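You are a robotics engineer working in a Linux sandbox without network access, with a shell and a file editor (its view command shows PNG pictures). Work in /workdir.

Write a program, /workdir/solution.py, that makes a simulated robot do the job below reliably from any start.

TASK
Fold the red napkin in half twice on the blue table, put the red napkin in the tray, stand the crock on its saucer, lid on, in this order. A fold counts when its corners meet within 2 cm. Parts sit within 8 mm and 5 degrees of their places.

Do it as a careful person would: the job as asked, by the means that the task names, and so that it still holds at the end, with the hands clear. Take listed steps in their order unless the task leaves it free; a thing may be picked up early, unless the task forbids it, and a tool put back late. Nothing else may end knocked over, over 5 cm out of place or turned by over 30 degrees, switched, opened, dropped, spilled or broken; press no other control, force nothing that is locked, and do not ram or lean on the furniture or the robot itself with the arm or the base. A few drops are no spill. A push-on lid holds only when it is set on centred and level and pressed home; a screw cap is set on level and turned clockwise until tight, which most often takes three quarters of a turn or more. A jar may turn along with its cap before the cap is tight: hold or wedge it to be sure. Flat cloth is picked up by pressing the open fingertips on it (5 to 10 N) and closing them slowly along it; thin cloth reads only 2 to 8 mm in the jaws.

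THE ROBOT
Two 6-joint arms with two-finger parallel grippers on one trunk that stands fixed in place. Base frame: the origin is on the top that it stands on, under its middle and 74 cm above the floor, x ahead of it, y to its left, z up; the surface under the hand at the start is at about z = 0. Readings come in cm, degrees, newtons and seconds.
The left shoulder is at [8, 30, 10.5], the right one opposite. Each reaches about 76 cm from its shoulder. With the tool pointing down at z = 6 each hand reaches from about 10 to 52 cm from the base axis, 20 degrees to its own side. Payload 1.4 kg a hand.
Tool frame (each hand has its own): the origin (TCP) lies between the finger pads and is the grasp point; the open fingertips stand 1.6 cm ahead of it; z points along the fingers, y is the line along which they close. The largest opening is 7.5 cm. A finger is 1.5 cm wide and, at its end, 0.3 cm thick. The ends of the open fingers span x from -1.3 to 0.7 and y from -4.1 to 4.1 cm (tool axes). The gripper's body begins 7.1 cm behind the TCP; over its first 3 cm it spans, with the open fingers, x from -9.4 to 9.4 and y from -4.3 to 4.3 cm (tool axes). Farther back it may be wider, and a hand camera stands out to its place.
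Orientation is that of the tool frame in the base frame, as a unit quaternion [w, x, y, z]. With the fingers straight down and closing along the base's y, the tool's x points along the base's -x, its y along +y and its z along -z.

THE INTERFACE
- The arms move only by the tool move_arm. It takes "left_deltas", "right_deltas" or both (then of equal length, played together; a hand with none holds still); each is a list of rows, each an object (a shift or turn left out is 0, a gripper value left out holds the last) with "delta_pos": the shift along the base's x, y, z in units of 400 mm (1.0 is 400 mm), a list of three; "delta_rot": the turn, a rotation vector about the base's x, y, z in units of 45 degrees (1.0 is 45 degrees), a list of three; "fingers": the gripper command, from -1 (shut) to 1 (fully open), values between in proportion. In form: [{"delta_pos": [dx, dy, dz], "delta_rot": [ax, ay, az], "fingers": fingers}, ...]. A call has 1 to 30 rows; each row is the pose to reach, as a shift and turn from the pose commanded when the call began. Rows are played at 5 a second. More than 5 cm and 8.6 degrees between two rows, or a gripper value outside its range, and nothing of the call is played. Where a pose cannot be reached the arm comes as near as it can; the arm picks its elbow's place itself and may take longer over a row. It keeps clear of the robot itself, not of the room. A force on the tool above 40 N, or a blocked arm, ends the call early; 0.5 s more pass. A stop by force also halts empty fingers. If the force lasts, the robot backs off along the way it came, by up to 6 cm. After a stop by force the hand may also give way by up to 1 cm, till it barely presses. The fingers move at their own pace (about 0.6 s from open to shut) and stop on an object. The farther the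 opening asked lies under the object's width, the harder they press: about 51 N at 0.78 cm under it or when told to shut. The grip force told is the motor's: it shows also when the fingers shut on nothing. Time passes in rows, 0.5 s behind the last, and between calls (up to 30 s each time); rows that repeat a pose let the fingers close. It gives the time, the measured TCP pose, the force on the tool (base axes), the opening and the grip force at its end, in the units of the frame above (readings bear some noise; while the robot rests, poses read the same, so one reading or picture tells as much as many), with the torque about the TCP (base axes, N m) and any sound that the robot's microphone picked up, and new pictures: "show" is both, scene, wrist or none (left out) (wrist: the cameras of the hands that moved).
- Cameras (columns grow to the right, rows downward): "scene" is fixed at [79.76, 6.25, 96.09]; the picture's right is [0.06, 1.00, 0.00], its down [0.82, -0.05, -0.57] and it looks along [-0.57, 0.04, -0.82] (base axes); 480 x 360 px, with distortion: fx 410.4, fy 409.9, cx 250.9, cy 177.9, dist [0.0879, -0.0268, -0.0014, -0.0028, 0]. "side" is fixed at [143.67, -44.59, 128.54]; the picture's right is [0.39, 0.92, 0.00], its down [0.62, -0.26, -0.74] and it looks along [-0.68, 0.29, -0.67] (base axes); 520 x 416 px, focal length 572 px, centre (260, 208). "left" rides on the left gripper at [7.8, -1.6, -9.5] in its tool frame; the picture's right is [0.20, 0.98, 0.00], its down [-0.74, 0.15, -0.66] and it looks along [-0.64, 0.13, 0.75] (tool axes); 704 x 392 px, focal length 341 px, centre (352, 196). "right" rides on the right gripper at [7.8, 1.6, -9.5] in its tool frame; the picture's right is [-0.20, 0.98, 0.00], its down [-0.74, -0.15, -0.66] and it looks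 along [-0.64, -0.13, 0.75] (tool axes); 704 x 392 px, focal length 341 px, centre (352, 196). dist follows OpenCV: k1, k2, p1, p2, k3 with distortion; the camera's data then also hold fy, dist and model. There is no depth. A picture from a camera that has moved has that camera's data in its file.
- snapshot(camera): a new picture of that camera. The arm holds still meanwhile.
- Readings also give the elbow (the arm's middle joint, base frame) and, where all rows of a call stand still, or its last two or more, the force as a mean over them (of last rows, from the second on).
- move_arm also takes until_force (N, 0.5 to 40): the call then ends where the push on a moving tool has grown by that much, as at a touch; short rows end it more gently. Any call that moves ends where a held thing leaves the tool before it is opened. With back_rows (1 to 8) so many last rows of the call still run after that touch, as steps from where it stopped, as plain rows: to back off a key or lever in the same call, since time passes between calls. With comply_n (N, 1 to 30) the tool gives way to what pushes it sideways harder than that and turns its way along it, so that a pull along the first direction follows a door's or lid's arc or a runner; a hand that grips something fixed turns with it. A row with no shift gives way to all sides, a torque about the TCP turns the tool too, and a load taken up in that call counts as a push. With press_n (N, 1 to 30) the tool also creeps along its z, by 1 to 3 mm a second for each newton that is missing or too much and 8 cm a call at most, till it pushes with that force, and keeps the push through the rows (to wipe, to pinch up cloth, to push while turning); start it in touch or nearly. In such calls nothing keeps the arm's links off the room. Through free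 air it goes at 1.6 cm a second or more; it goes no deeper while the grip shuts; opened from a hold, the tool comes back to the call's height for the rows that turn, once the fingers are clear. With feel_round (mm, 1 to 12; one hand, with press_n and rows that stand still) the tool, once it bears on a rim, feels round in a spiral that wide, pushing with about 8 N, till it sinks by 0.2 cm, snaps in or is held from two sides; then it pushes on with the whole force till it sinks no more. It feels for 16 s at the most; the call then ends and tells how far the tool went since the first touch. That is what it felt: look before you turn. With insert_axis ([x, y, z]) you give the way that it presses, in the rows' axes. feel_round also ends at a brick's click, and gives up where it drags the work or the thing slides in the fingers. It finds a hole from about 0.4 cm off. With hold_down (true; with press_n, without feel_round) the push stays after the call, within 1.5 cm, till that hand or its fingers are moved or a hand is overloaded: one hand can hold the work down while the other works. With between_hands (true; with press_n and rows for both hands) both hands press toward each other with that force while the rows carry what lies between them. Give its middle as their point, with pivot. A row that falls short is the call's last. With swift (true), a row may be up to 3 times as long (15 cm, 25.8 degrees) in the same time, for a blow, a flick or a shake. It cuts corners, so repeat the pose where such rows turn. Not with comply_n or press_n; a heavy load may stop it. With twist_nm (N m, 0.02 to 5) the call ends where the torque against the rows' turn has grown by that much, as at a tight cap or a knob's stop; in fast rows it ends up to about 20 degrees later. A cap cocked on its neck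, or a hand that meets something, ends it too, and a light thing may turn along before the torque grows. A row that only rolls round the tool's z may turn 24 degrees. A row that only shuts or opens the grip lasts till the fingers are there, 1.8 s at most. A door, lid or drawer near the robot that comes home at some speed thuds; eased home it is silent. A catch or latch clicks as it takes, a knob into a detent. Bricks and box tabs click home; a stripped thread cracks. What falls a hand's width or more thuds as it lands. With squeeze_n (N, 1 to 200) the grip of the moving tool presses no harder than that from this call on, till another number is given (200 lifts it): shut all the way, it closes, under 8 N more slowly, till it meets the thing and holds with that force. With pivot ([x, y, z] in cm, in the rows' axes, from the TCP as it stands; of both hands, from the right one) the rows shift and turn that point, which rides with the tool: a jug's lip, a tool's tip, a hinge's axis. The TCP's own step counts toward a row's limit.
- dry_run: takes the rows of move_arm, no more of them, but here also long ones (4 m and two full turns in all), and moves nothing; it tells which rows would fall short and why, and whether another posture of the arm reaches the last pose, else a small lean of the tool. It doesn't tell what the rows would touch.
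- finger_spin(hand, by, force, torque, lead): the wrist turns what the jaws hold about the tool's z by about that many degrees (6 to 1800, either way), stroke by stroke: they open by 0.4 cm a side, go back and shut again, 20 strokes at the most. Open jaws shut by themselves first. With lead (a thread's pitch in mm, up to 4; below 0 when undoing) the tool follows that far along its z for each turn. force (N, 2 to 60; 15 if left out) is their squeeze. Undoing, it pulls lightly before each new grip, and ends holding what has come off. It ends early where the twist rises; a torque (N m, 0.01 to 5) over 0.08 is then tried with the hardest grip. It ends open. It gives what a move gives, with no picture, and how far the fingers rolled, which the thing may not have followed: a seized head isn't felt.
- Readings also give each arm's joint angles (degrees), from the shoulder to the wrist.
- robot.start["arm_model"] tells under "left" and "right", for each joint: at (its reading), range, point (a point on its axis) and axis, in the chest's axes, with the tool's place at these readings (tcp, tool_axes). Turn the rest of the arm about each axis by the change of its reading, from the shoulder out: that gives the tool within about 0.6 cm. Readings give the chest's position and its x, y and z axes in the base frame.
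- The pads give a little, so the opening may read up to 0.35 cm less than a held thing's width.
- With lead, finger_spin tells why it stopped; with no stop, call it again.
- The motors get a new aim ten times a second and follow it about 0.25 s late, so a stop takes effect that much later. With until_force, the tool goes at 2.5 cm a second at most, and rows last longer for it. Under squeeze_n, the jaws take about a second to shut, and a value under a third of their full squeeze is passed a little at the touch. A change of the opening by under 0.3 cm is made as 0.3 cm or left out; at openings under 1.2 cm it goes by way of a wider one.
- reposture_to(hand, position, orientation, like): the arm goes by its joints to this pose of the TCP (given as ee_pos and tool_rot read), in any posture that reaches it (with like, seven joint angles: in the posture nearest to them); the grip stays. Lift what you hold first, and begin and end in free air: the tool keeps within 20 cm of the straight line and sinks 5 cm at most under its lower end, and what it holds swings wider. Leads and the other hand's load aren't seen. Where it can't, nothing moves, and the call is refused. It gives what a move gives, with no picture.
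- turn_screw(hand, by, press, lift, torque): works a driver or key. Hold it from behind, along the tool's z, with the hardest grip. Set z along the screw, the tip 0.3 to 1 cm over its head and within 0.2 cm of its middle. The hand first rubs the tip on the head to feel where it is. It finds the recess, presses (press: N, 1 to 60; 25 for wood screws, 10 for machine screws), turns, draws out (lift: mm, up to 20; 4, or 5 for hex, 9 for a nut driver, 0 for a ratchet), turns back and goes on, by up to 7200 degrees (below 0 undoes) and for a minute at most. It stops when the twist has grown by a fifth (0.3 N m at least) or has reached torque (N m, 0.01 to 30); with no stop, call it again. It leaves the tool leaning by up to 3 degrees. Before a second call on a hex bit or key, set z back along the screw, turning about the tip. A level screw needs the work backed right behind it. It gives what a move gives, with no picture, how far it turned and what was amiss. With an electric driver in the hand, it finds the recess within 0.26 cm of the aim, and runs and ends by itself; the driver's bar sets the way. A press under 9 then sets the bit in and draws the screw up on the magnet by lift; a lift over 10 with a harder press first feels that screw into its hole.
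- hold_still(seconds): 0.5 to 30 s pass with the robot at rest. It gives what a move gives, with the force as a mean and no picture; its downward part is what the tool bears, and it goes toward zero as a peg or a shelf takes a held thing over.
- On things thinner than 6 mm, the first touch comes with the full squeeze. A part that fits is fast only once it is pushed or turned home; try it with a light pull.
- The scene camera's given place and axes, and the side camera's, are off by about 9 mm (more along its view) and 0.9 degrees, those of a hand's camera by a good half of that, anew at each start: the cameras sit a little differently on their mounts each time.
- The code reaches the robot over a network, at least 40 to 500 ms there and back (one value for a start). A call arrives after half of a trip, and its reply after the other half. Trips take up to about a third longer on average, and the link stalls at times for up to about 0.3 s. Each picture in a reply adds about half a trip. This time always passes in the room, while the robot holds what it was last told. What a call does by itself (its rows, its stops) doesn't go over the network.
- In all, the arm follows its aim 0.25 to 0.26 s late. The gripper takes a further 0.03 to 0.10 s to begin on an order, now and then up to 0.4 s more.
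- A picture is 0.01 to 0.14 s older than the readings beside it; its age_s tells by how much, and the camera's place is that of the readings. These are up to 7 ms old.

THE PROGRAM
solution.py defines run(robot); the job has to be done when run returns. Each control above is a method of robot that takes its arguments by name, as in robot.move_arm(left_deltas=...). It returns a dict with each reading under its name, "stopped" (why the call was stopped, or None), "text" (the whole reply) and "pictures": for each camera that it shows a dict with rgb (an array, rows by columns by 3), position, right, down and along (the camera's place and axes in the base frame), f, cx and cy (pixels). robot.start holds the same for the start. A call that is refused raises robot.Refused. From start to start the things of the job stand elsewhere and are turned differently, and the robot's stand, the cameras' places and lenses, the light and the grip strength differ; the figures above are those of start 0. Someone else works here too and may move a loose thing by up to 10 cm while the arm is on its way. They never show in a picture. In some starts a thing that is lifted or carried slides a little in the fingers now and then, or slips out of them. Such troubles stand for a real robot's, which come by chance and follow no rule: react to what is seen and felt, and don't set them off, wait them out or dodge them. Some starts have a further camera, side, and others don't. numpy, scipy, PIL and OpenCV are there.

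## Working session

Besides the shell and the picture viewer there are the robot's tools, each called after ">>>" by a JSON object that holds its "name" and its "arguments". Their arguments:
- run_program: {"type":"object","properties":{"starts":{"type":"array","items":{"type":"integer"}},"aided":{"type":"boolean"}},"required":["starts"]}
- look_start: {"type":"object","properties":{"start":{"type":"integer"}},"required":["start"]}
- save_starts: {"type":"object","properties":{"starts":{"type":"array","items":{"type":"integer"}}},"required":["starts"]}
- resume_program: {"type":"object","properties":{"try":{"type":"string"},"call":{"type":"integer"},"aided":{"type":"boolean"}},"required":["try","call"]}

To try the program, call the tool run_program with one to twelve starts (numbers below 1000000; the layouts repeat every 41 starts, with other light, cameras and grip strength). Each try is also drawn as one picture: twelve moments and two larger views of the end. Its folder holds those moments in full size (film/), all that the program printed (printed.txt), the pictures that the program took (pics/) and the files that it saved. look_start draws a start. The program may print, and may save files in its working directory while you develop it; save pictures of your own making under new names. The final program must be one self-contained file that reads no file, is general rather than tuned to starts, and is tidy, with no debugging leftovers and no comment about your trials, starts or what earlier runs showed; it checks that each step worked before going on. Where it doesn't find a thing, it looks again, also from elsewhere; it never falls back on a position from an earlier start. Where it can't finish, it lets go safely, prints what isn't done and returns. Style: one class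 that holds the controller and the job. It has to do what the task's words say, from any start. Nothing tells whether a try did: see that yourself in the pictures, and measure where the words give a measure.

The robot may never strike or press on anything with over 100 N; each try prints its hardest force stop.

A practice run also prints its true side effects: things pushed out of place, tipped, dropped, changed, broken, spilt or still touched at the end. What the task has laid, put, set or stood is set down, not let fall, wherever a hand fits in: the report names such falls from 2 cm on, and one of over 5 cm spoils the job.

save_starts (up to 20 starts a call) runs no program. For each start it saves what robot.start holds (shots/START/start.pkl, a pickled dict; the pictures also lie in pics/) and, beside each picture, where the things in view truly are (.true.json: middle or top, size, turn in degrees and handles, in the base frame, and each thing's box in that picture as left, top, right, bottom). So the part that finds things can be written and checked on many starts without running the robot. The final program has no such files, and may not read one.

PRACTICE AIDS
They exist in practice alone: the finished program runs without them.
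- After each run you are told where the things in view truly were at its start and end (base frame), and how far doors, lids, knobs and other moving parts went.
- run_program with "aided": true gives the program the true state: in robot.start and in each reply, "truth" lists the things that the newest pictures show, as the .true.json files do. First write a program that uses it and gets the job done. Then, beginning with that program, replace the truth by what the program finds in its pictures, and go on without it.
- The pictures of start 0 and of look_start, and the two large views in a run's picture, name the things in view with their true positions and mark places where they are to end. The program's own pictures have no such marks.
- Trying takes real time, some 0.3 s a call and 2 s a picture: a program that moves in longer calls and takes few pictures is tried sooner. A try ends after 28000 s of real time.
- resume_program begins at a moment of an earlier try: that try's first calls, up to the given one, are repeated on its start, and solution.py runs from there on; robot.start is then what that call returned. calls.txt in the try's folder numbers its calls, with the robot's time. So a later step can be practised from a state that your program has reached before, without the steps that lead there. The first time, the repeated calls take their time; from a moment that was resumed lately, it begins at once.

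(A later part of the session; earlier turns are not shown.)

```bash
cd /workdir; cat dev/p6_fold.py dev/p8_job.py dev/main.py dev/xh.py dev/x13.py dev/x14.py
```

```text
    # ------------------------------------------------------------ folding

    OPENING, WIDE, LEAN, LOW, EDGE, TILT, CORNER = 4.0, 6.0, 55, 2.0, 4.0, 50, 2

    def landing(self, end, way, R, length):
        """Fingertip poses, leaning more and more from the turn R, that lay a length of hanging cloth along a way to an end."""
        way, end = vec(*way, 0), vec(*end, self.level(end))
        stops = ((length + 6.5, length + 3.5, 0), (0.6 * length + 2, 0.5 * length, 0.6), (0.3 * length + 1, 0.25 * length + 0.8, 0.9), (0, self.LOW, 1))
        return [(end - back * way + z * UP, turn(np.cross(UP, way), share * self.LEAN) @ R) for back, z, share in stops]

    def strain(self, landings):
        """By how many degrees the arms must turn the tools away from these fingertip poses; much more if they are barred."""
        total = 0
        for stop in list(zip(*landings.values()))[::3]:
            arms = {h: body(h, REST[h]) for h in HANDS}
            for hand, (p, R) in zip(landings, stop):
                q = self.posture(hand, p - 1.6 * R[:, 2], R)
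                if q is None:
                    return 999
                arms[hand] = body(hand, q)
                total += np.linalg.norm(rotvec(self.true(hand, q)[1] @ R.T)) + 40 * max(0, 1.5 - gap(arms[hand][6:], self.crockery()))
            total += 20 * max(0, APART - gap(*arms.values()))
        return total

    def lay(self, landings):
        """Lift the napkin till it hangs, lay it down through these poses and let it go."""
        self.carry({h: [(vec(*self.tip(h)[:2], stops[0][0][2] + 3), self.pose(h)[1]), (stops[0][0] + 3 * UP, stops[0][1])]
                    for h, stops in landings.items()}, step=3.0, rest=3)
        self.carry(landings, step=2.2)
        self.release(list(landings))

    def release(self, hands):
        self.let_go(hands, 3.0)

    def folded(self, middle, ahead, length, height):
        """The outline and the corners of the folded napkin."""
        shape = self.map_napkin(HANDS, ring(middle, 0.4 * length + 4, height), sharp=6.0)
        return shape, corners(shape, ahead)

    def check(self, shape, box, length):
        if np.abs(sides(box) - (SIDE / 2, length, SIDE / 2, length)).max() > 1.3 or ragged(shape.rim, box) > 1.0:
            raise Unfinished("the napkin's corners do not meet")

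    def halving_grips(self, box):
        """Grips with both fingers on the cloth at the two ends of the flat napkin's middle line; or None."""
        def grip(hand, other):
            R = self.stance(hand, points[hand], across, self.WIDE, other, askew=0, slant=15 * unit(box.mean(0) - points[hand]))
            return None if R is None else Grip(points[hand], R, np.zeros(2))
        ends = np.array([box[0] + box[1], box[2] + box[3]]) / 2
        along, across = square_to(ends, box[0] - box[1])
        points = dict(zip(HANDS, ends + np.outer((-2.4, 2.4), along)))
        return self.both(grip)

    def second_fold(self, boxes, costs):
        """The best way to fold the doubled napkin in one of these places: which, the hand, its grip, and the corners of both ends."""
        def awkward(hand, point):
            return max(0, abs(np.linalg.norm(point - BASE[hand]) - 35) - 8)
        options = []
        for n, box in enumerate(boxes):
            room = min(self.clearance(border(box)).min(), self.margin(box) + 1)
            crossing = box[list(NEAR)].mean(0)
            cost = costs[n] + 3 * max(0, 3.5 - room) + 9 * max(0, 0.5 - room) + awkward(self.bearer(crossing), crossing)
            for ks in ([0, 1, 3, 2], [3, 2, 0, 1]):
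                ends = box[ks].reshape(2, 2, 2).mean(1)
                options += [(cost + awkward(h, ends[0]) + awkward(h, ends[1]), n, h, ks) for h in HANDS]
        for _, n, hand, ks in sorted(options)[:60]:
            start, end = boxes[n][ks].reshape(2, 2, 2)
            way, rested = square_to(start, end[0] - start[0])[1], REST[OTHER[hand]]
            grip = self.edge_grip(hand, start.mean(0), way, self.EDGE, 2, other=rested, askew=10)
            if grip and self.stance(hand, end.mean(0) - 4 * way, way, 3.0, rested, askew=10) is not None:
                return n, hand, grip, start, end
        raise Unfinished("the doubled napkin is out of reach")

    def fold_once(self, grips):
        """Lift the flat napkin by its middle line, so that its halves hang together, and lay it down; its corners then."""
        line, ahead = grips["left"].point - grips["right"].point, self.axes[:2, 0]
        span, spin = np.linalg.norm(line) + 0.6, turn(UP, heading(self.axes[:, 1]) - heading(line))
        places = [(u, v) for u in range(-13, 3, 3) for v in range(-6, 7, 3)]
        boxes = [np.array([self.at(u + a, v + b * SIDE / 2, 0, "left")[:2] for a, b in ((13, 1), (-2.7, 1), (-2.7, -1), (13, -1))])
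                 for u, v in places]
        landings = [{h: self.landing(self.at(u, v + side * span / 2, 0, "left")[:2], -ahead, spin @ grips[h].turn, 13)
                     for h, side in zip(HANDS, (1, -1))} for u, v in places]
        n = self.second_fold(boxes, [self.strain(stops) / 5 for stops in landings])[0]
        self.pinch(grips, self.WIDE, within=0.15)
        if min(map(self.width, HANDS)) <= 0.11:
            raise Unfinished("the napkin could not be pinched")
        self.lay(landings[n])
        shape, box = self.folded(boxes[n].mean(0), ahead, SIDE, 0.6)
        self.check(shape, box, SIDE)
        return box

    def carry_over(self, hand, spot, start, end):
        """Carry the side between the corners start, pinched at a spot, over to that between the corners end."""
        way = square_to(start + end, end.mean(0) - start.mean(0))[1]
        goal = end[0] + square_to(start, way) @ (spot - start[0]) * (1, -1) @ square_to(end, way) - 0.1 * way
        axis, half = np.cross(UP, vec(*way, 0)), np.linalg.norm(goal - spot) / 2
        x = axis * np.sign(self.pose(hand)[1][:, 0] @ axis)
        stops = [(vec(*(spot + s * (goal - spot)), max(z * half, 2.3)), aligned(x, turn(axis, self.TILT * s) @ -UP))
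                 for s, z in ((0.2, 0.45), (0.5, 0.9), (0.75, 0.52), (0.9, 0.25), (1, 0))]
        self.carry({hand: stops}, step=2.2)
        R = self.true(hand, self.aimed(hand))[1]
        self.settle({hand: (stops[-1][0] - 1.6 * R[:, 2], R)}, tries=2)
        self.release([hand])

    def fold_again(self, box):
        """Carry one end of the doubled napkin over to the other; its corners then, the open one first."""
        for _ in range(3):
            _, hand, grip, start, end = self.second_fold([box], [0])
            self.rest(OTHER[hand])
            spot = self.pinch({hand: grip}, self.EDGE, within=0.15)[hand][:2]
            if 0.33 < self.width(hand) < 0.6:
                break
            self.let_go([hand])
            box = self.folded(box.mean(0), box[0] - box[1], SIDE, 0.6)[1]
        else:
            raise Unfinished("the doubled napkin could not be pinched")
        self.carry_over(hand, spot, start, end)
        return self.quartered(end.mean(0) - SIDE / 4 * grip.way, end[0], 1.0)

    def quartered(self, middle, corner, height):
        """Check the twice folded napkin; its corners, the open one first."""
        shape, box = self.folded(middle, corner - middle, SIDE / 2, height)
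        box = np.roll(box, -np.linalg.norm(box - corner, axis=1).argmin(), 0)
        self.loose = box[0]
        self.check(shape, box, SIDE / 2)
        return box

    def bearer(self, point):
        """The hand that best reaches both a point and the tray."""
        return min(HANDS, key=lambda h: max(np.linalg.norm(point - BASE[h]) + 4, np.linalg.norm(self.places["tray"][:2] - BASE[h])))

    def to_tray(self, box):
        """Take the quartered napkin by the corner where its folds cross and lay it in the middle of the tray."""
        hand = self.bearer(box[2])
        self.rest(OTHER[hand])
        self.locate("tray", hand)
        tray, k = self.places["tray"], self.CORNER
        grip = self.edge_grip(hand, box[k] + 0.5 * diagonal(box, k), diagonal(box, k), 5.0, 3, other=REST[OTHER[hand]], askew=20)
        if grip is None:
            raise Unfinished("the folded napkin is out of reach")
        options = []
        for way in (turn(UP, tray[2] + 45 + 90 * n)[:2, 0] for n in range(4)):
            spin = wrap(heading(way) - heading(-grip.way))
            stops = self.landing(tray[:2] + 7.5 * way, way, turn(UP, spin) @ grip.turn, 18.5)
            options.append((self.strain({hand: stops}) + abs(spin) / 5, len(options), stops, way))
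        _, _, stops, way = min(options)
        self.pinch({hand: grip}, 5.0)
        if self.width(hand) <= 0.11:
            raise Unfinished("the folded napkin could not be pinched")
        self.lay({hand: stops})
        box = self.quartered(tray[:2], tray[:2] + (11, 0, -11)[k] * way, 1.6)
        if distance_to("tray", tray, box).max() > -0.6:
            raise Unfinished("the napkin did not get into the tray")
        return box

    # ------------------------------------------------------------ the job

    def prepare(self):
        self.survey()
        self.make_room()

    def make_room(self):
        for name in self.plan_zone():
            self.make_way(name)
        self.disturbed = False

    def napkin(self, attempts=7):
        """Fold the napkin twice and put it in the tray; from the beginning again if a check fails."""
        for left in reversed(range(attempts)):
            try:
                return self.to_tray(self.fold_again(self.fold_once(self.spread())))
            except Unfinished:
                self.put_down()
                if not left:
                    raise
                self.search("napkin")

    def do(self):
        steps = [("finding the things", self.prepare),
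                 ("folding the napkin and putting it in the tray", self.napkin),
                 ("standing the crock on its saucer", lambda: self.stack("crock", "saucer", WELL)),
                 ("putting the lid on", lambda: self.stack("lid", "crock", SEAT))]
        try:
            while steps:
                steps[0][1]()
                steps.pop(0)
        except Unfinished as trouble:
            print(f"Stopped: {trouble}. Not done: {'; '.join(name for name, _ in steps)}.")
            self.put_down()
        self.swing(REST)


def run(robot):
    Job(robot).do()


def resume(j):
    import base64, zlib
    key = min(RESUME, key=lambda k: abs(k[0] - j.state["time"]) + abs(k[1] - j.state["left_ee_pos"][0]))
    d = RESUME[key]
    j.errors = {k: np.array(v) for k, v in d["errors"].items()}
    j.places = {k: None if v is None else np.array(v) for k, v in d["places"].items()}
    j.aim = {h: forward(h, np.array(q)) for h, q in d["aim"].items()}
    j.jaws = {h: 0.0 if j.width(h) < 1.2 else j.width(h) for h in HANDS}
    for k, v in d["zone"].items():
        setattr(j, k, np.array(v) if isinstance(v, list) else v)
    top = np.frombuffer(zlib.decompress(base64.b64decode(d["top"])), np.uint8).reshape(MAP_SHAPE).copy()
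    j.inside = cv2.distanceTransform(top, cv2.DIST_L2, 3) * MAP_STEP - 1
    pickle.dump(("zone", j.calls, dict(middle=j.middle, axes=j.axes, near=j.near, far=j.far, inside=j.inside)), j.trace)
    j.log("resume", d["name"], d["k"])
    return d["k"]


def own(j):
    return np.array(j.truth["red napkin"]["own_corners"])


def meet(j):
    C = own(j)
    D = np.linalg.norm(C[:, None] - C[None], axis=2)
    return round(float(min(max(D[0, 1], D[2, 3]), max(D[1, 2], D[3, 0]))), 1), round(float(D.max()), 1)


def ev(j, tag, **kw):
    pickle.dump(("ev", j.calls, tag, dict(kw, C=own(j), t=j.state["time"])), j.trace)
    j.trace.flush()


def pairs(j, tag):
    C = own(j)
    m = meet(j)
    if m[1] < 12:
        b = C[:, 2].argmin()
        j.log("P", tag, m, *[np.round(c - C[0] * (1, 1, 0), 1) for c in C], "top", j.truth["red napkin"]["top_z"])
    else:
        ps = min(([(0, 1), (3, 2)], [(1, 2), (0, 3)]), key=lambda ps: sum(np.linalg.norm(C[a] - C[b]) for a, b in ps))
        j.log("P", tag, m, *[f"{a}-{b} {np.round(C[a, :2] - C[b, :2], 1)} z {C[a, 2]} {C[b, 2]} at {C[b, :2]}" for a, b in ps], "top", j.truth["red napkin"]["top_z"])


def rel(j, tag, h):
    C = own(j) - j.tip(h)
    j.log("R", tag, "tip", j.tip(h), "w", j.width(h), *[f"{np.round(c, 1)} {np.linalg.norm(c):.1f}" for c in C])


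def experiment(j):
    resume(j)
    j.look("scene")
    pairs(j, "start")
    c = np.array(j.truth["red napkin"]["centre"][:2])
    j.rest(*HANDS)
    point, along, h = vec(43.0, 17.6), unit(vec(0.03, 1)), "left"
    C = own(j) - vec(*point, 0)
    j.log("R flat", *[f"{np.round(c, 1)} {np.linalg.norm(c):.1f}" for c in C])
    j.WIDE = 7.5
    grip = j.middle_grip(h, point, along, other=REST["right"])
    j.pinch({h: grip}, j.WIDE, within=0.15)
    j.look("scene"); rel(j, "pinched", h)
    R = j.pose(h)[1]
    for z in (10, 21):
        j.carry({h: [(vec(*point, z), R)]}, step=2.2, rest=2)
        j.look("scene"); rel(j, f"up {z}", h)
    R2 = turn(UP, -75) @ R
    j.carry({h: [(vec(36, 14, 22), R2)]}, step=2.2, rest=2)
    j.look("scene"); rel(j, "turned", h)
    eye = tool(80, 62)
    j.swing({"right": j.command("right", vec(34, -6, 14), turn(eye[:, 1], -25) @ eye)}, {"right": 7.5})
    j.look("right")
    j.rest("right")
    j.carry({h: [(vec(34, 26, 20), R)]}, step=2.2, rest=2)
    j.LEAN = 60
    stops = j.landing(vec(34, 10), vec(0, -1), R[:, 0])
    j.carry({h: stops}, step=2.2)
    j.look("scene"); rel(j, "laid", h)
    j.look(h)
    j.let_go([h], 3.0)
    j.look("scene"); pairs(j, "released")
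    j.folded(vec(34, 17), vec(0, 1), SIDE / 2, 1.0)


def experiment(j):
    k = int(os.getcwd().split("start")[-1]) // 41
    mapper, release, pinch, folded = j.map_napkin, j.release, j.pinch, j.folded

    def check(shape, box, length):
        try:
            Job.check(j, shape, box, length)
            j.log("NEAT yes", meet(j))
        except Unfinished:
            j.log("NEAT no", meet(j))
        ev(j, "check", box=box, length=length)
        pairs(j, "lies")

    def spy_map(*a, **kw):
        if j.state["time"] > LIMIT + 130 * j.folding:
            raise TimeoutError()
        return mapper(*a, **kw)

    def spy_release(hands):
        j.look("scene")
        pairs(j, "held")
        ev(j, "release", tips={h: j.tip(h) for h in hands}, z={h: j.pose(h)[1][:, 2] for h in hands})
        j.log("lean", [round(math.degrees(math.acos(-j.pose(h)[1][2, 2]))) for h in hands])
        release(hands)

    def spy_pinch(grips, *a, **kw):
        if j.folding:
            ev(j, "pinch", grips={h: tuple(g) for h, g in grips.items()})
        r = pinch(grips, *a, **kw)
        if j.folding:
            for h in r:
                j.look(h)
            j.look("scene")
            pairs(j, "pinched")
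            ev(j, "pinched", spots=r, w={h: j.width(h) for h in r}, tips={h: j.tip(h) for h in r})
        return r
    j.check, j.map_napkin, j.release, j.pinch, j.folding = check, spy_map, spy_release, spy_pinch, False
    j.prepare()
    while j.state["time"] < LIMIT:
        try:
            j.folding = False
            j.WIDE, j.EDGE = (4.5, 6.0)[k % 2], (3.6, 6.0, 4.6)[k % 3]
            grips = j.spread()
            j.folding = True
            j.log("variant", j.WIDE, j.EDGE)
            k += 1
            ev(j, "flat", variant=(j.WIDE, j.EDGE))
            box = j.fold_once(grips)
            j.log("FOLD1", meet(j))
            if meet(j)[0] > 5:
                continue
            box = j.fold_again(box)
            j.log("FOLD2", meet(j))
            if meet(j)[1] > 6:
                continue
            box = j.to_tray(box)
            j.log("TRAY", meet(j), j.truth["red napkin"]["centre"], j.truth["tray"]["centre"])
            break
        except TimeoutError:
            break
        except Exception as e:
            j.log(repr(e) if isinstance(e, Unfinished) else traceback.format_exc()[-500:])
            j.put_down()
    j.put_down()


LIMIT = 280
```

```bash
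cd /workdir; cat dev/dev_tail.py dev/p7_crock.py; cat tmp/maps.py tmp/top.py tmp/pic.py tmp/mkres.py
```

```text
import pickle, time, traceback, os
np.set_printoptions(precision=2, suppress=True, linewidth=200)
NAMES = {"saucer": "saucer", "lid": "crock lid", "crock": "soup crock", "tray": "tray", "napkin": "red napkin"}


class Spy:
    """Passes calls on to the robot and notes what comes back."""
    def __init__(self, robot, job):
        self._r, self._j, self.start, self.Refused = robot, job, robot.start, robot.Refused

    def __getattr__(self, name):
        def call(**kw):
            r = getattr(self._r, name)(**kw)
            self._j.note(name, kw, r)
            return r
        return call


def brief(x):
    if isinstance(x, np.ndarray):
        return str(np.round(x, 1).tolist()) if x.size < 10 else "..."
    if isinstance(x, dict) and "rgb" in x:
        return "view"
    if isinstance(x, dict):
        return "{" + " ".join(f"{k[0]}:{brief(v)}" for k, v in x.items()) + "}"
    if isinstance(x, Shape):
        return f"shape{x.area:.0f}"
    if isinstance(x, (tuple, list)):
        return "(" + " ".join(brief(v) for v in x if not (isinstance(v, np.ndarray) and v.shape == (3, 3))) + ")"
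    if isinstance(x, float):
        return f"{x:.2f}"
    return "" if callable(x) else str(x)


class Dev(Job):
    def __init__(self, robot):
        self.truth, self.calls, self.shots, self.t0, self.depth = {}, 0, 0, time.time(), 0
        self.logf = open("log.txt", "w")
        self.trace = open("trace.pkl", "wb")
        super().__init__(Spy(robot, self))
        self.calls = -1
        self.note("start", {}, robot.start)

    def note(self, name, kw, r):
        self.calls += 1
        for t in r.get("truth") or []:
            old = self.truth.get(t["name"])
            if old and t["name"] in ("saucer", "crock lid", "soup crock", "tray") and np.linalg.norm(np.subtract(old["centre"], t["centre"])) > 0.25:
                self.log("   moved", t["name"], old["centre"], t["centre"], "tilt", t["tilt"])
            self.truth[t["name"]] = t
        if name not in ("snapshot", "start"):
            extra = [l[:220] for l in r["text"].split("\n") if not l.startswith(("left_", "right_", "time", "chest", "left joints", "right joints", "stops so far"))]
            if extra:
                self.log("   !", name, extra)
            if "left_ee_pos" in r:
                pickle.dump(("move", self.calls, {h: self.aimed(h) for h in HANDS}, {k: v for k, v in r.items() if k not in ("pictures", "text")}), self.trace)

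    def log(self, *a):
        print(f"[{self.calls} {self.state['time']:.0f}s]" + " " * self.depth, *a, file=self.logf, flush=True)

    def view(self, name, picture):
        v = super().view(name, picture)
        pickle.dump(("view", self.calls, name, {k: x for k, x in picture.items() if k != "rgb"}, {k: x for k, x in self.state.items() if k not in ("pictures", "text")},
                     {k: x.copy() for k, x in self.errors.items()}, {k: None if x is None else np.array(x) for k, x in self.places.items()}, dict(self.truth)), self.trace)
        self.trace.flush()
        v["call"] = self.calls
        return v

    def say(self, h, tag=""):
        p, R = self.pose(h)
        self.log(tag, h, p, "lag", self.reading(h)[0] - self.aim[h][0], "F", self.state.get(h + "_mean force", self.state[h + "_force"]), "w", self.width(h))

    def nap(self, tag=""):
        t = self.truth.get("red napkin")
        if t:
            C = np.array(t["own_corners"])
            d = lambda a, b: round(float(np.linalg.norm(C[a] - C[b])), 1)
            self.log("   nap", tag, t["own_corners"], t["lies_open"], t["top_z"], "sides", d(0, 1), d(2, 3), "|", d(1, 2), d(3, 0), "diag", d(0, 2), d(1, 3))
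            return C

    def report_places(self):
        self.log("errors", self.errors["left"], self.errors["right"])
        if self.truth:
            self.log("place err", *[f"{n} {self.places[n][:2] - self.truth[NAMES[n]]['centre'][:2]}" for n in STUFF], "yaw", self.places["tray"][2])

    def survey(self):
        super().survey()
        self.report_places()

    def plan_zone(self):
        r = super().plan_zone()
        self.log("zone", self.middle, heading(self.axes[:, 0]), self.near, r)
        pickle.dump(("zone", self.calls, dict(middle=self.middle, axes=self.axes, near=self.near, far=self.far, inside=self.inside)), self.trace)
        return r

    def map_napkin(self, hands, guess, matters=None, **kw):
        shape = super().map_napkin(hands, guess, matters, **kw)
        box = corners(shape, self.axes[:, 0])
        self.log(f"map area {shape.area:.0f}", "box", brief(box), "sides", sides(box), "blunt", blunt(shape, box), f"ragged {ragged(shape.rim, box):.2f}")
        self.nap()
        pickle.dump(("shape", self.calls, tuple(shape), self.truth.get("red napkin")), self.trace)
        return shape

    def pinch(self, grips, opening, *a, **kw):
        spots = super().pinch(grips, opening, *a, **kw)
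        for h in grips:
            R = grips[h][1]
            self.log("pinch", h, brief(grips[h][0]), "at", spots[h], "op", opening, "y", brief(R[:, 1]), "z", brief(R[:, 2]), "w", self.width(h), offs(self, h))
        return spots

    def let_go(self, hands, *a):
        self.log("let_go", {h: brief(self.tip(h)) for h in hands}); self.nap("held")
        return super().let_go(hands, *a)

    def locate(self, name, hand):
        view = super().locate(name, hand); p = self.places[name]
        t = self.truth.get(NAMES[name])
        self.log("locate", name, hand, p, *(["err", p[:2] - t["centre"][:2], "foot", t["foot_top_z"], "tilt", t["tilt"]] if t else []))
        return view

    def watch(self, *a):
        moved = super().watch(*a)
        if moved:
            self.log("WATCH", {n: self.places[n] for n in moved})
        return moved

    def set_down(self, name, hand, *a):
        self.look(hand)
        super().set_down(name, hand, *a)
        self.say(hand, "down")
        t = self.truth.get(NAMES[name])
        if t:
            self.log("down", t["centre"], t["foot_top_z"], t["tilt"])


def traced(name):
    inner = getattr(Dev, name)

    def call(self, *a, **kw):
        self.log(">", name, *map(brief, a))
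        self.depth += 1
        try:
            r = inner(self, *a, **kw)
        except Unfinished as e:
            self.log("X", name, e)
            raise
        finally:
            self.depth -= 1
        if r is not None:
            self.log("<", name, brief(r))
        return r
    setattr(Dev, name, call)


for _n in ("spread", "open_out", "draw_out", "lay_out", "take_side", "drawn", "smooth", "fold_once", "fold_again", "to_tray", "put_down", "stack", "move", "make_way", "lay", "park"):
    if hasattr(Dev, _n):
        traced(_n)


def offs(j, h):
    if "red napkin" not in j.truth:
        return ""
    d = np.linalg.norm(np.array(j.truth["red napkin"]["own_corners"]) - j.tip(h), axis=1)
    return f"corner {d.argmin()} at {d.min():.1f}"


def run(robot):
    job = Dev(robot)
    try:
        experiment(job)
    except Exception:
        job.log(traceback.format_exc())
        print("EXC")
    job.log("real", round(time.time() - job.t0))

    # ------------------------------------------------------------ the crockery

    def locate(self, name, hand):
        """Measure from close by where a rigid thing stands, looking for it if it has left its place; the picture that shows it."""
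        used, views = [], []
        for _ in range(6):
            place = self.places[name]
            used.append(self.lookout(hand, outline(name, place)[::4], 0.0, used))
            views += self.visit({hand: used[-1]}, 0.0)
            found = measure(views[-1:], name, place)
            if found is not None and np.linalg.norm(found[:2] - place[:2]) < 1.5:
                self.places[name] = found
                return views[-1]
            if found is None:
                views.append(self.look("scene"))
                found = self.spotted(views, name)
            if found is not None:
                self.places[name] = found
            elif len(used) == 3:
                self.search(name)
        raise Unfinished(f"the {name} is not to be seen")

    def grasp(self, name, hand, side, lean, yaw, place):
        """The tool's pose on the crock's rim or the lid's knob, when its foot is at a place."""
        aside, height, depth = GRASPS[name][:3]
        R = tool(heading(place[:2] - BASE[hand]) + yaw, lean)
        # The fingers widen to one side, and the crock's round wall centres itself on them.
        wider = abs(aside) / 5 * (0.82 - lean / 40) * unit(R[:, 0] * (1, 1, 0))
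        return place + height * UP + side * aside * R[:, 1] - depth * R[:, 2] + wider, R

    def way_over(self, name, hand, start, goal):
        """A way round the arm's base from above one place to above another, just high enough to pass the other things."""
        polar = [(np.linalg.norm(p[:2] - BASE[hand]), heading(p[:2] - BASE[hand])) for p in (start, goal)]
        count = 2 + int(np.linalg.norm(goal[:2] - start[:2]) / 2.5)
        way = np.array([vec(*BASE[hand], 0) + r * turn(UP, a)[:, 0] for r, a in np.linspace(*polar, count)])
        for other in STUFF:
            if other != name:
                top = self.places[other][2] + SIZES[other][1] if other in SIZES else TRAY[1]
                passing = distance_to(other, self.places[other], way[:, :2]) < SIZES[name][0] + 3.5
                way[:, 2] = np.maximum(way[:, 2], top * passing)
        return way + 1.8 * UP

    def plan_move(self, name, start, goal):
        """Hand, side of the rim, lean and first and last yaw with which a thing gets to a goal upright; or None."""
        others = [[*self.places[n][:2], self.places[n][2] + z, r] for n, z, r in (("crock", 2, 6.5), ("lid", 0, 4.5))
                  if n != name and np.linalg.norm(self.places[n][:2] - start[:2]) > 3]

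        def fits(yaw, place):
            balls = self.exactly(hand, *self.grasp(name, hand, side, lean, yaw, place), margin=2.5)
            return balls is not None and gap(balls, rested) > APART and (not others or gap(balls[6:-1], np.array(others)) > 0.3)
        for hand in sorted(HANDS, key=lambda h: max(np.linalg.norm(p[:2] - BASE[h]) for p in (start, goal))):
            rested, way = body(OTHER[hand], REST[OTHER[hand]]), self.way_over(name, hand, start, goal)
            for lean in (0, 5, 10, 15, 20, 25, 30, 35, 40, 45, -10, -20):
                options = []
                for side in (1, -1):
                    first, last = ([yaw for yaw in range(-100, 101, 20) if all(fits(yaw, p + z * UP) for z in (-1, 4))]
                                   for p in (start, goal))
                    options += [(abs(a - b) + abs(a) + abs(b), side, a, b) for a in first for b in last]
                for _, side, a, b in sorted(options)[:40]:
                    if all(map(fits, np.linspace(a, b, len(way)), way)):
                        return hand, side, lean, a, b
        return None

    def move(self, name, goal, base=None):
        """Take the crock or the lid and set its foot down at a goal, perhaps on a base; False if it was missed or lost."""
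        plan = self.plan_move(name, self.places[name], goal)
        if plan is None:
            raise Unfinished(f"the {name} cannot be reached")
        hand, side, lean, first, last = plan
        opening, thinnest = GRASPS[name][3:]
        pose = lambda place, yaw=first: self.grasp(name, hand, side, lean, yaw, place)
        held = lambda: self.holds(hand) and self.width(hand) > thinnest
        start, placed = self.places[name], False
        self.swing({OTHER[hand]: REST[OTHER[hand]], hand: self.command(hand, *self.within_reach(hand, *pose(start + 9 * UP)))},
                   {hand: opening})
        self.glide({hand: [pose(start + 4.2 * UP)]}, step=2.5)
        self.settle({hand: pose(start + 4.2 * UP)}, tries=2)
        seen = measure([self.look(hand)], name, start)
        if not self.watch(self.look("scene")) and (seen is None or np.linalg.norm(seen - start) < 1.5):
            start = start if seen is None else seen
            self.settle({hand: pose(start + 4.2 * UP)})
            if self.nudge({hand: -4.2 * UP}, step=1.0):
                self.settle({hand: pose(start)}, tries=2)
                self.hold({hand: 0}, 2)
        if held():
            way = self.way_over(name, hand, start, goal)
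            self.glide({hand: [pose(way[0])]}, step=1.5)
            self.settle({hand: pose(way[0])}, within=0.4, tries=2)
            sag = (self.true(hand, self.aimed(hand))[0][2] - self.pose(hand)[0][2]) * UP
            poses = [pose(p + sag, yaw) for p, yaw in zip(way, np.linspace(first, last, len(way)))]
            if held() and self.glide({hand: poses[1:]}, step=2.2) and held():
                if base and self.watch(self.look("scene"), [base]):
                    goal = vec(*self.places[base][:2], goal[2])
                    self.glide({hand: [pose(vec(*goal[:2], way[-1][2]) + sag, last)]}, step=2.2)
                self.set_down(name, hand, lambda place: pose(place, last), goal, way[-1][2])
                self.places[name], placed = np.array(goal), True
        self.hold({hand: opening})
        self.nudge({hand: 4 * UP})
        p, R = self.pose(hand)
        self.glide({hand: [self.within_reach(hand, p + 5 * UP, R)]})
        return placed

    def set_down(self, name, hand, pose, goal, height):
        """From above the goal: see how the thing sits in the fingers, centre it and lower it till it stands."""
        over = goal + 1.6 * UP
        self.nudge({hand: (over[2] - height) * UP}, step=1.0)
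        self.settle({hand: pose(over)})
        seen = measure([self.look(hand)], name, over + self.pose(hand)[0] - pose(over)[0])
        if seen is not None and (1.2 if name == "crock" else 0) < np.linalg.norm(seen - over) < 2.5:
            self.settle({hand: (self.pose(hand)[0] + (over - seen) * (1, 1, 0), pose(over)[1])}, within=0.1)
        self.nudge({hand: -2.5 * UP}, step=0.4, rest=1)

    def nearer_hand(self, name):
        return min(HANDS, key=lambda h: np.linalg.norm(self.places[name][:2] - BASE[h]))

    def stack(self, name, base, rise):
        """Set one thing centred on another, its foot so much higher."""
        for _ in range(6):
            if np.linalg.norm((self.places[name] - self.places[base])[:2]) > 5:
                self.locate(base, self.nearer_hand(base))
                self.locate(name, self.nearer_hand(name))
            goal = self.places[base] + rise * UP
            if self.plan_move(name, self.places[name], goal) is None:
                reach = lambda xy: np.linalg.norm(xy - BASE[self.nearer_hand(base)], axis=2)
                self.park(name, lambda xy: np.abs(reach(xy) - 38), goal)
                self.locate(name, self.nearer_hand(name))
            placed = self.move(name, goal, base)
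            view = self.locate(name, self.nearer_hand(name))
            under = measure([view], base, self.places[base]) if base == "saucer" else None
            if under is not None and np.linalg.norm(under - self.places[base]) < 2:
                self.places[base] = under
            if placed and np.linalg.norm((self.places[name] - self.places[base])[:2]) < 0.5:
                return
        raise Unfinished(f"the {name} is not centred on the {base}")

    def park(self, name, cost, goal=None):
        """Stand the crock or the lid at a free place of little cost, from which it gets on to a goal if one is given."""
        xy, room = self.room([n for n in STUFF if n != name])
        cost = cost(xy) + 0.3 * np.linalg.norm(xy - self.places[name][:2], axis=2) + 6 * np.maximum(SIZES[name][0] + 3 - room, 0)
        free = [vec(*p, 0) for p in xy.reshape(-1, 2)[np.argsort(cost.ravel())[:3000:40]]]
        for _ in range(4):
            self.locate(name, self.nearer_hand(name))
            place = next((p for p in free if self.plan_move(name, self.places[name], p)
                          and (goal is None or self.plan_move(name, p, goal))), None)
            if place is None or self.move(name, place):
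                return

    def make_way(self, name):
        """Stand the crock or the lid clear of the napkin and of where that is to be laid out."""
        def cost(xy):
            beside = np.abs((xy - self.middle[:2]) @ self.axes[:2, :2]).max(2) - SIDE / 2 - 3
            apart = np.linalg.norm(xy - self.places["napkin"][:2], axis=2) - 11
            return 6 * np.maximum(SIZES[name][0] + 3 - np.minimum(beside, apart), 0)
        self.park(name, cost)
import sys
exec(open('/workdir/tmp/rep.py').read())
# maps.py RUN SIZE MAXCOLS starts...
run=sys.argv[1]; S=int(sys.argv[2]); M=int(sys.argv[3]); rows=[]
for s in sys.argv[4:]:
    s,*rng=s.split(':'); T=trace(f'{run}_start{s}'); Z=[t[2] for t in T if t[0]=='zone']; ims=[]
    for t in T:
        if t[0]!='shape' or rng and not int(rng[0])<=t[1]<=int(rng[1]): continue
        sh=Shape(*t[2]); mid=Z[0]['middle'][:2] if Z else sh.cells.mean(0)
        if np.linalg.norm(sh.cells.mean(0)-mid)>22: mid=sh.cells.mean(0)
        im=np.full((S,S,3),40,np.uint8); k=S/52; px=lambda p:np.round(S/2-(np.array(p)[...,:2]-mid)[...,::-1]*k).astype(np.int32)
        P=px(sh.cells).clip(0,S-1); im[P[:,1],P[:,0]]=(200,90,60); im=cv2.morphologyEx(im,cv2.MORPH_CLOSE,np.ones((2,2),np.uint8))
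        if t[3]:
            for i,c in enumerate(t[3]['own_corners']): cv2.circle(im,tuple(px(c).tolist()),3,[(255,255,0),(0,255,0),(0,255,255),(255,255,255)][i],-1 if c[2]<0.35 else 1)
        cv2.putText(im,f"{s}:{t[1]}"+(f" {t[3]['lies_open']}" if t[3] else ''),(2,11),0,.38,(255,255,255)); im[0]=90; im[:,0]=90; ims.append(im)
    for i in range(0,len(ims),M): rows.append(ims[i:i+M])
n=max(len(r) for r in rows)
cv2.imwrite('/workdir/tmp/m.png',np.vstack([np.hstack(r+[np.zeros((S,S,3),np.uint8)]*(n-len(r))) for r in rows])[...,::-1])
import sys
exec(open('/workdir/tmp/rep.py').read())
# top.py PX COLS run:from:to ... : every hand picture in the range, rectified onto the table round the napkin
S=int(sys.argv[1]); ims=[]
for arg in sys.argv[3:]:
    run,a,b,*w=arg.split(':'); j,V=replay(run,range(int(a),int(b)+1)); W=float(w[0]) if w else 44
    for v in V:
        if v['name'] not in HANDS: continue
        C=np.array(v['truth']['red napkin']['own_corners']); m=(C.max(0)+C.min(0))[:2]/2 if W>30 else np.array(v['truth']['red napkin']['centre'][:2])
        g=(S/2-np.indices((S,S)).transpose(1,2,0))*W/S+m
        uv,d=project(v,np.dstack([g,np.full((S,S),.3)]))
        im=cv2.remap(v['rgb'],uv[...,0].astype(np.float32),uv[...,1].astype(np.float32),cv2.INTER_CUBIC)
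        for i,c in enumerate(C):
            p=v['at']+(c-v['at'])*(v['at'][2]-.3)/(v['at'][2]-c[2])
            cv2.circle(im,tuple(np.round(S/2-(p[:2]-m)[::-1]*S/W).astype(int).tolist()),3,[(255,255,0),(0,255,0),(0,255,255),(255,0,255)][i],-1)
        cv2.putText(im,f"{run[9:]}:{v['call']} z "+' '.join(f'{c[2]:.1f}' for c in C),(3,14),0,.45,(255,255,0)); ims.append(im)
montage(ims,int(sys.argv[2]))
import sys
exec(open('/workdir/tmp/rep.py').read())
# pic.py cols scale run:call,call ...
ims=[]
for arg in sys.argv[3:]:
    run,calls=arg.split(':'); calls=[int(c) for c in calls.split(',')]
    tr=[t for t in trace(run) if t[0]=='view']
    files={n:iter(sorted(glob.glob(f'/workdir/runs/{run}/pics/*_{n}.png'),key=lambda f:int(f.split('/')[-1].split('_')[0]))) for n in ('left','right','scene','side')}
    for t in tr:
        f=next(files[t[2]])
        if t[1] in calls:
            im=cv2.imread(f)[...,::-1].copy(); cv2.putText(im,f'{run[9:]}:{t[1]} {t[2]}',(5,22),0,.7,(255,255,0),2); ims.append(im)
montage(ims,int(sys.argv[1]),float(sys.argv[2]))
"""mkres.py run:call ... -> dev/res.py with what the program knew at those moments"""
import sys,re,base64,zlib
exec(open('/workdir/tmp/rep.py').read())
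out={}
for k,arg in enumerate(sys.argv[1:]):
    run,call=arg.split(':'); call=int(call); T=trace(run)
    v=[t for t in T if t[0]=='view' and t[1]<=call][-1]; m=[t for t in T if t[0]=='move' and t[1]<=call][-1]
    zone=[t for t in T if t[0]=='zone' and t[1]<=call][-1][2]
    L=lambda d:{k:(x.tolist() if hasattr(x,'tolist') else x) for k,x in d.items()}
    top=(zone.pop('inside')>-1).astype(np.uint8)
    st=v[4] if v[1]>m[1] else m[3]
    out[(round(st['time'],1),round(st['left_ee_pos'][0]))]=dict(k=k,name=arg,errors=L(v[5]),places=L(v[6]),aim=L(m[2]),zone=L(zone),top=base64.b64encode(zlib.compress(top.tobytes())).decode())
open('/workdir/dev/res.py','w').write('\nRESUME = '+repr(out)+'\n')
```

```bash
cd /workdir; ls runs | tail -14; for s in 820 907 994 1082; do echo == $s; grep -v "nap\|errors\|let_go\|^\[[0-9]* [0-9]*s\] *<" runs/023_start$s/log.txt | cut -c1-170 | sed -e 's/box \[\[.*\]\] sides/sides/' -e 's/ y \[.*\] w / w /' | head -70; done 2>&1 | cut -c1-130 | head -230
```

```text
021_start540
022_start540
023_start1038
023_start1082
023_start1129
023_start1174
023_start1218
023_start1263
023_start1272
023_start820
023_start864
023_start907
023_start952
023_start994
== 820
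[21 27s] place err saucer [0.01 0.09] lid [-0.06  0.01] crock [0.15 0.  ] tray [-0.41 -0.17] yaw 0.07847419553905914
[21 27s] zone [37.5 12.   0. ] 0.0 left ()
[21 27s] > spread
[24 30s]  map area 187 sides [16.49 16.21 15.83 10.02] blunt [1.87 1.49 1.57 1.55] ragged 2.37
[24 30s]  > draw_out shape187
[30 40s]   pinch left [35.3, 0.8] at [35.47  2.62  0.25] op 4.0 w 0.31 corner 3 at 5.2
[38 55s]   map area 287 sides [17.63 27.08 16.43 27.2 ] blunt [8.19 0.79 1.52 5.88] ragged 5.67
[43 64s]   pinch right [28.7, 7.0] at [29.25  8.98  0.28] op 4.0 w 0.18 corner 1 at 3.1
[43 64s]  > open_out
[43 64s]   > lay_out
[56 84s]   map area 581 sides [31.45 19.41 30.77 31.08] blunt [0.88 1.52 9.7  2.66] ragged 8.12
[66 94s]  map area 529 sides [32.31 28.64 22.52 29.02] blunt [ 0.8   1.74 13.34  0.6 ] ragged 10.42
[66 94s]  > draw_out shape529
[74 107s]   pinch left [25.2, -6.5] at [25.77 -4.94  0.46] op 4.0 w 0.16 corner 1 at 1.7
[82 123s]   map area 405 sides [12.96 39.28 14.1  33.57] blunt [6.46 0.41 2.77 3.53] ragged 4.16
[88 133s]   pinch right [32.4, -3.5] at [32.83 -1.59  0.13] op 4.0 w 0.23 corner 3 at 0.5
[88 133s]  > open_out
[88 133s]   > lay_out
[100 151s]   map area 613 sides [28.84 27.55 26.56 32.09] blunt [ 0.59  0.89 11.85  4.04] ragged 8.96
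[106 162s]   pinch left [40.5, 13.5] at [38.61 13.13  0.05] op 4.0 w 0.13 corner 2 at 0.4
[106 162s]   > lay_out
[117 180s]   map area 802 sides [26.59 30.85 26.27 30.5 ] blunt [0.32 0.37 2.96 0.69] ragged 1.49
[125 188s]  map area 791 sides [26.22 31.26 25.16 30.17] blunt [0.1  0.21 0.11 0.53] ragged 0.40
[125 188s]  > take_side {r:([44.6, -4.3] [-0.7, 0.7]) l:([49.2, 23.9] [-0.8, -0.6])}
[133 200s]   pinch right [44.6, -4.3] at [43.13 -2.95  0.28] op 4.0 w 0.03 corner 0 at 4.8
[133 200s]   pinch left [49.2, 23.9] at [47.81 22.53 -0.04] op 4.0 w 0.0 corner 1 at 4.6
[139 206s]   map area 677 sides [24.71 31.74 25.96 28.72] blunt [0.87 2.14 1.55 0.74] ragged 4.63
[145 216s]   pinch left [49.4, 23.8] at [48.34 22.51 -0.07] op 4.0 w 0.18 corner 1 at 0.6
[151 221s]   map area 311 sides [28.   15.1  25.02 18.68] blunt [0.53 4.89 0.44 0.56] ragged 7.87
[157 231s]   pinch right [45.8, -4.2] at [44.64 -2.63  0.29] op 4.0 w 0.0 corner 0 at 4.9
[163 237s]   map area 329 sides [27.77 17.45 25.   19.15] blunt [0.5  7.4  0.38 0.55] ragged 8.79
[169 247s]   pinch right [46.4, -4.2] at [44.64 -2.4   0.34] op 5.0 w 0.0 corner 0 at 5.5
[175 254s]   map area 325 sides [28.95  7.66 24.63 18.23] blunt [0.57 0.23 0.59 0.55] ragged 2.19
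[182 265s]   pinch right [46.9, -3.8] at [44.78 -1.76  0.29] op 6.0 w 0.21 corner 0 at 0.6
[182 265s]  > lay_out
[191 282s] > put_down
[193 286s] real 1348
== 907
[21 31s] place err saucer [-0.17 -0.14] lid [-0.23  0.09] crock [-0.09  0.02] tray [-0.2   0.08] yaw 0.041565302486067504
[21 31s] zone [37.5 12.5  0. ] 0.0 left ()
[21 31s] > spread
[30 45s]  map area 193 sides [17.2  16.22 12.69 14.41] blunt [2.49 0.86 0.45 1.93] ragged 3.42
[30 45s]  > draw_out shape193
[37 57s]   pinch left [22.6, 7.5] at [23.47  9.19  0.16] op 4.0 w 1.02 corner 3 at 4.1
[45 75s]   map area 370 sides [15.26 32.35 15.25 31.65] blunt [1.02 0.73 0.95 8.43] ragged 5.62
[51 84s]   pinch right [29.0, -0.0] at [29.66  1.98  0.22] op 4.0 w 0.18 corner 1 at 0.2
[51 84s]  > open_out
[51 84s]   > lay_out
[63 104s]   map area 465 sides [13.37 28.26 28.85 41.08] blunt [ 2.64  2.04  0.29 17.25] ragged 6.80
[69 114s]   pinch left [40.3, 8.1] at [38.42  8.08 -0.06] op 4.0 w 0.16 corner 2 at 1.3
[69 114s]   > lay_out
[81 135s]   map area 700 sides [26.56 22.96 27.95 31.74] blunt [3.11 0.78 2.64 2.05] ragged 1.97
[87 146s]   pinch left [45.3, -1.5] at [43.25 -0.34  0.01] op 4.0 w 0.2 corner 0 at 1.2
[87 146s]   > lay_out
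[88 146s]       ! move_arm ['stopped in row 15 (left hand): the force on the tool passed its limit at 40 N (the readings are from 
[88 149s] > put_down
[89 149s]     ! move_arm ['stopped in row 11 (left hand): the force on the tool passed its limit at 40 N (the readings are from af
[90 152s]     ! move_arm ["left hand out of reach, approached as far as the arm can: row 1 (row 1: the arm can't take that pose fr
[92 157s] > spread
[98 166s]  map area 264 sides [25.26  8.85 27.95 14.65] blunt [1.88 1.04 2.95 3.39] ragged 2.09
[98 166s]  > draw_out shape264
[106 179s]   pinch left [24.8, 9.9] at [27.14 10.34  0.16] op 4.0 w 0.0 corner 1 at 1.7
[112 185s]   map area 257 sides [25.49 11.05 21.26 14.1 ] blunt [1.26 3.33 2.09 1.56] ragged 2.30
[119 197s]   pinch left [26.7, 11.9] at [29.39 12.    0.17] op 5.0 w 0.66 corner 1 at 1.2
[127 214s]   map area 588 sides [17.05 43.31 26.31 33.16] blunt [ 0.56  1.8  16.01  1.52] ragged 6.80
[134 224s]   pinch right [42.7, 3.7] at [41.91  5.4   0.48] op 4.0 w 0.16 corner 3 at 2.4
[134 224s]  > open_out
[134 224s]   > lay_out
[147 244s]   map area 525 sides [22.49 34.35 25.14 31.7 ] blunt [ 6.6   1.63 12.95  0.53] ragged 7.92
[154 255s]   pinch left [38.5, 17.0] at [37.34 16.   -0.08] op 4.0 w 0.16 corner 0 at 1.3
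[154 255s]   > lay_out
[167 279s]   map area 761 sides [25.88 31.37 24.8  30.72] blunt [1.81 2.23 2.56 0.53] ragged 2.82
[170 284s] > put_down
[173 288s] real 1361
== 994
[21 27s] place err saucer [ 0.02 -0.1 ] lid [-0.01 -0.21] crock [ 0.13 -0.07] tray [-0.06 -0.06] yaw 0.25927777847992034
[21 27s] zone [ 33.5 -21.    0. ] 0.0 right ()
[21 27s] > spread
[26 36s]  map area 282 sides [19.05 22.15 22.4  13.21] blunt [1.93 1.26 4.08 1.84] ragged 4.61
[26 36s]  > draw_out shape282
[32 47s]   pinch right [31.6, -12.5] at [ 31.45 -14.36   0.07] op 4.0 w 0.18 corner 1 at 3.1
[42 68s]   map area 460 sides [21.97 55.16  7.44 40.33] blunt [ 0.26 10.41  1.2   1.91] ragged 4.36
[48 80s]   pinch left [33.6, -9.9] at [ 34.48 -11.84   0.03] op 4.0 w 0.26 corner 3 at 0.8
[48 80s]  > open_out
[48 80s]   > lay_out
[60 100s]   map area 637 sides [26.14 35.12 27.92 25.32] blunt [ 0.21  0.12 12.84  3.77] ragged 7.53
[66 110s]   pinch right [37.8, -18.3] at [ 35.95 -18.78  -0.21] op 4.0 w 0.15 corner 0 at 1.5
[66 110s]   > lay_out
[79 136s]   map area 737 sides [26.4  29.58 24.01 31.66] blunt [0.35 4.65 1.31 1.  ] ragged 2.70
[88 148s]  map area 757 sides [24.82 29.52 25.01 31.23] blunt [0.32 0.54 0.61 1.07] ragged 0.78
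[88 148s]  > take_side {l:([15.6, -8.3] [0.8, -0.6]) r:([21.4, -34.7] [0.6, 0.8])}
[94 159s]   pinch left [15.6, -8.3] at [17.62 -9.18  0.37] op 4.0 w 0.34 corner 3 at 2.4
[94 159s]   pinch right [21.4, -34.7] at [ 23.18 -33.72   0.05] op 4.0 w 0.2 corner 0 at 3.1
[94 159s]  > lay_out
[110 184s]  map area 780 sides [25.   30.82 25.03 32.01] blunt [0.4  1.38 0.58 1.29] ragged 0.98
[110 184s]  > take_side {l:([41.3, -6.2] [-0.7, -0.7]) r:([41.1, -35.5] [-0.7, 0.7])}
[118 196s]   pinch left [41.3, -6.2] at [39.79 -7.43  0.27] op 4.0 w 0.0 corner 2 at 5.2
[118 196s]   pinch right [41.1, -35.5] at [ 39.49 -34.34  -0.13] op 4.0 w 0.18 corner 1 at 0.9
[124 202s]   map area 680 sides [25.44 29.19 25.97 27.4 ] blunt [0.57 1.74 0.38 2.92] ragged 3.89
[130 212s]   pinch left [42.2, -6.7] at [40.6  -7.88  0.21] op 4.0 w 0.0 corner 2 at 5.2
[136 219s]   WATCH {'tray': array([36.23,  9.46, -0.44,  0.  ])}
[136 219s]   map area 684 sides [25.26 31.9  26.05 31.72] blunt [0.34 1.71 0.42 6.25] ragged 6.76
[143 230s]   pinch left [42.7, -6.9] at [40.66 -8.32  0.28] op 5.0 w 0.15 corner 2 at 1.8
[143 230s]  > lay_out
[154 250s]  WATCH {'tray': array([32.38,  9.52, -0.61,  0.  ])}
[156 252s]  map area 970 sides [31.32 31.67 30.98 31.34] blunt [1.25 1.36 2.39 0.31] ragged 1.01
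[156 252s]  zone [ 34.  -21.5   0. ] 0.0 right ()
[161 257s]  map area 973 sides [31.   31.77 31.22 31.36] blunt [1.09 1.24 2.37 0.48] ragged 1.00
[161 257s]  > smooth [[48.0, -3.9], [17.0, -5.3], [17.5, -37.1], [48.6, -35.3]] (0)
[170 272s]  > smooth [[48.0, -3.9], [17.0, -5.3], [17.5, -37.1], [48.6, -35.3]] (1 2)
[176 282s] > put_down
[178 285s] real 1232
== 1082
[21 31s] place err saucer [-0.01 -0.09] lid [-0.03 -0.03] crock [-0.15  0.07] tray [-0.05  0.02] yaw 0.5921388989651412
[21 31s] zone [30. -1.  0.] 0.0 right ()
[21 31s] > spread
[24 36s]  map area 209 sides [18.57 14.82 16.59 13.06] blunt [2.54 0.8  2.42 1.18] ragged 3.32
[24 36s]  > draw_out shape209
[31 51s]      ! move_arm ['stopped in row 2 (right hand): the held thing left the tool; the commanded pose is now the measured one
[31 53s]   pinch right [35.3, -5.5] at [34.25 -3.77  0.4 ] op 4.0 w 0.0 corner 0 at 2.6
[37 60s]   map area 184 sides [18.7  10.78 13.99 16.83] blunt [2.09 1.19 0.98 4.51] ragged 2.91
[43 72s]   pinch right [36.5, 3.1] at [34.52  2.04  0.67] op 5.0 w 0.0 corner 1 at 2.5
[49 79s]   map area 83 sides [14.81  5.4  18.57  8.87] blunt [0.76 3.52 0.95 1.52] ragged 3.09
[55 92s]   pinch right [22.5, 3.8] at [25.22  2.81  0.71] op 6.0 w 0.27 corner 2 at 0.8
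[63 110s]   map area 342 sides [16.27 35.79 10.59 34.99] blunt [4.61 2.52 4.63 2.08] ragged 5.58
[69 121s]   pinch left [24.1, 7.8] at [23.83  5.66  0.16] op 4.0 w 0.2 corner 0 at 1.5
[69 121s]  > open_out
[69 121s]   > lay_out
[73 127s]       ! move_arm ['stopped in row 2 (left hand): the held thing left the tool; the commanded pose is now the measured on
[73 129s] > put_down
[77 136s] > spread
[82 145s]  map area 210 sides [15.23 14.92 18.05 13.27] blunt [1.38 4.19 1.15 1.22] ragged 2.63
[82 145s]  > draw_out shape210
[89 160s]   pinch right [34.6, -7.9] at [33.14 -8.96  0.36] op 4.0 w 0.17 corner 3 at 4.9
[97 180s]   map area 244 sides [13.   31.82 16.94 24.75] blunt [ 0.54  1.09 13.67  0.58] ragged 6.18
[102 190s]   pinch left [31.2, -1.2] at [31.04 -3.35  0.16] op 4.0 w 0.17 corner 0 at 1.8
[102 190s]  > open_out
[102 190s]   > lay_out
[114 213s]   map area 385 sides [16.52 24.53 16.64 22.69] blunt [1.69 0.15 1.41 0.43] ragged 1.56
[121 228s]   pinch right [32.8, -2.5] at [31.15 -2.98  0.45] op 4.0 w 0.17 corner 3 at 1.2
[121 228s]   > lay_out
[134 252s]   map area 646 sides [19.42 31.69 24.35 30.66] blunt [0.41 0.58 1.58 0.57] ragged 3.19
[142 264s]  map area 763 sides [25.66 31.86 23.48 30.29] blunt [0.23 0.66 0.4  0.59] ragged 0.54
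[142 264s]  > take_side {l:([38.0, 9.6] [-0.8, -0.6]) r:([34.9, -18.7] [-0.6, 0.8])}
[149 278s]   pinch left [38.0, 9.6] at [36.48  8.46 -0.01] op 4.0 w 0.17 corner 1 at 0.5
[149 278s]   pinch right [34.9, -18.7] at [ 33.94 -17.18   0.17] op 4.0 w 0.14 corner 2 at 0.6
[149 278s]  > lay_out
[153 284s]      ! move_arm ['stopped in row 2 (left hand): the held thing left the tool; the commanded pose is now the measured on
[153 286s] > put_down
[157 295s] > put_down
[159 298s] real 1317
```

```bash
cd /workdir; rm -f tmp/m.png; timeout 200 python tmp/maps.py 023 130 13 $(ls runs | grep ^023_ | sed 's/023_start//')
```

```text
(no output)
```

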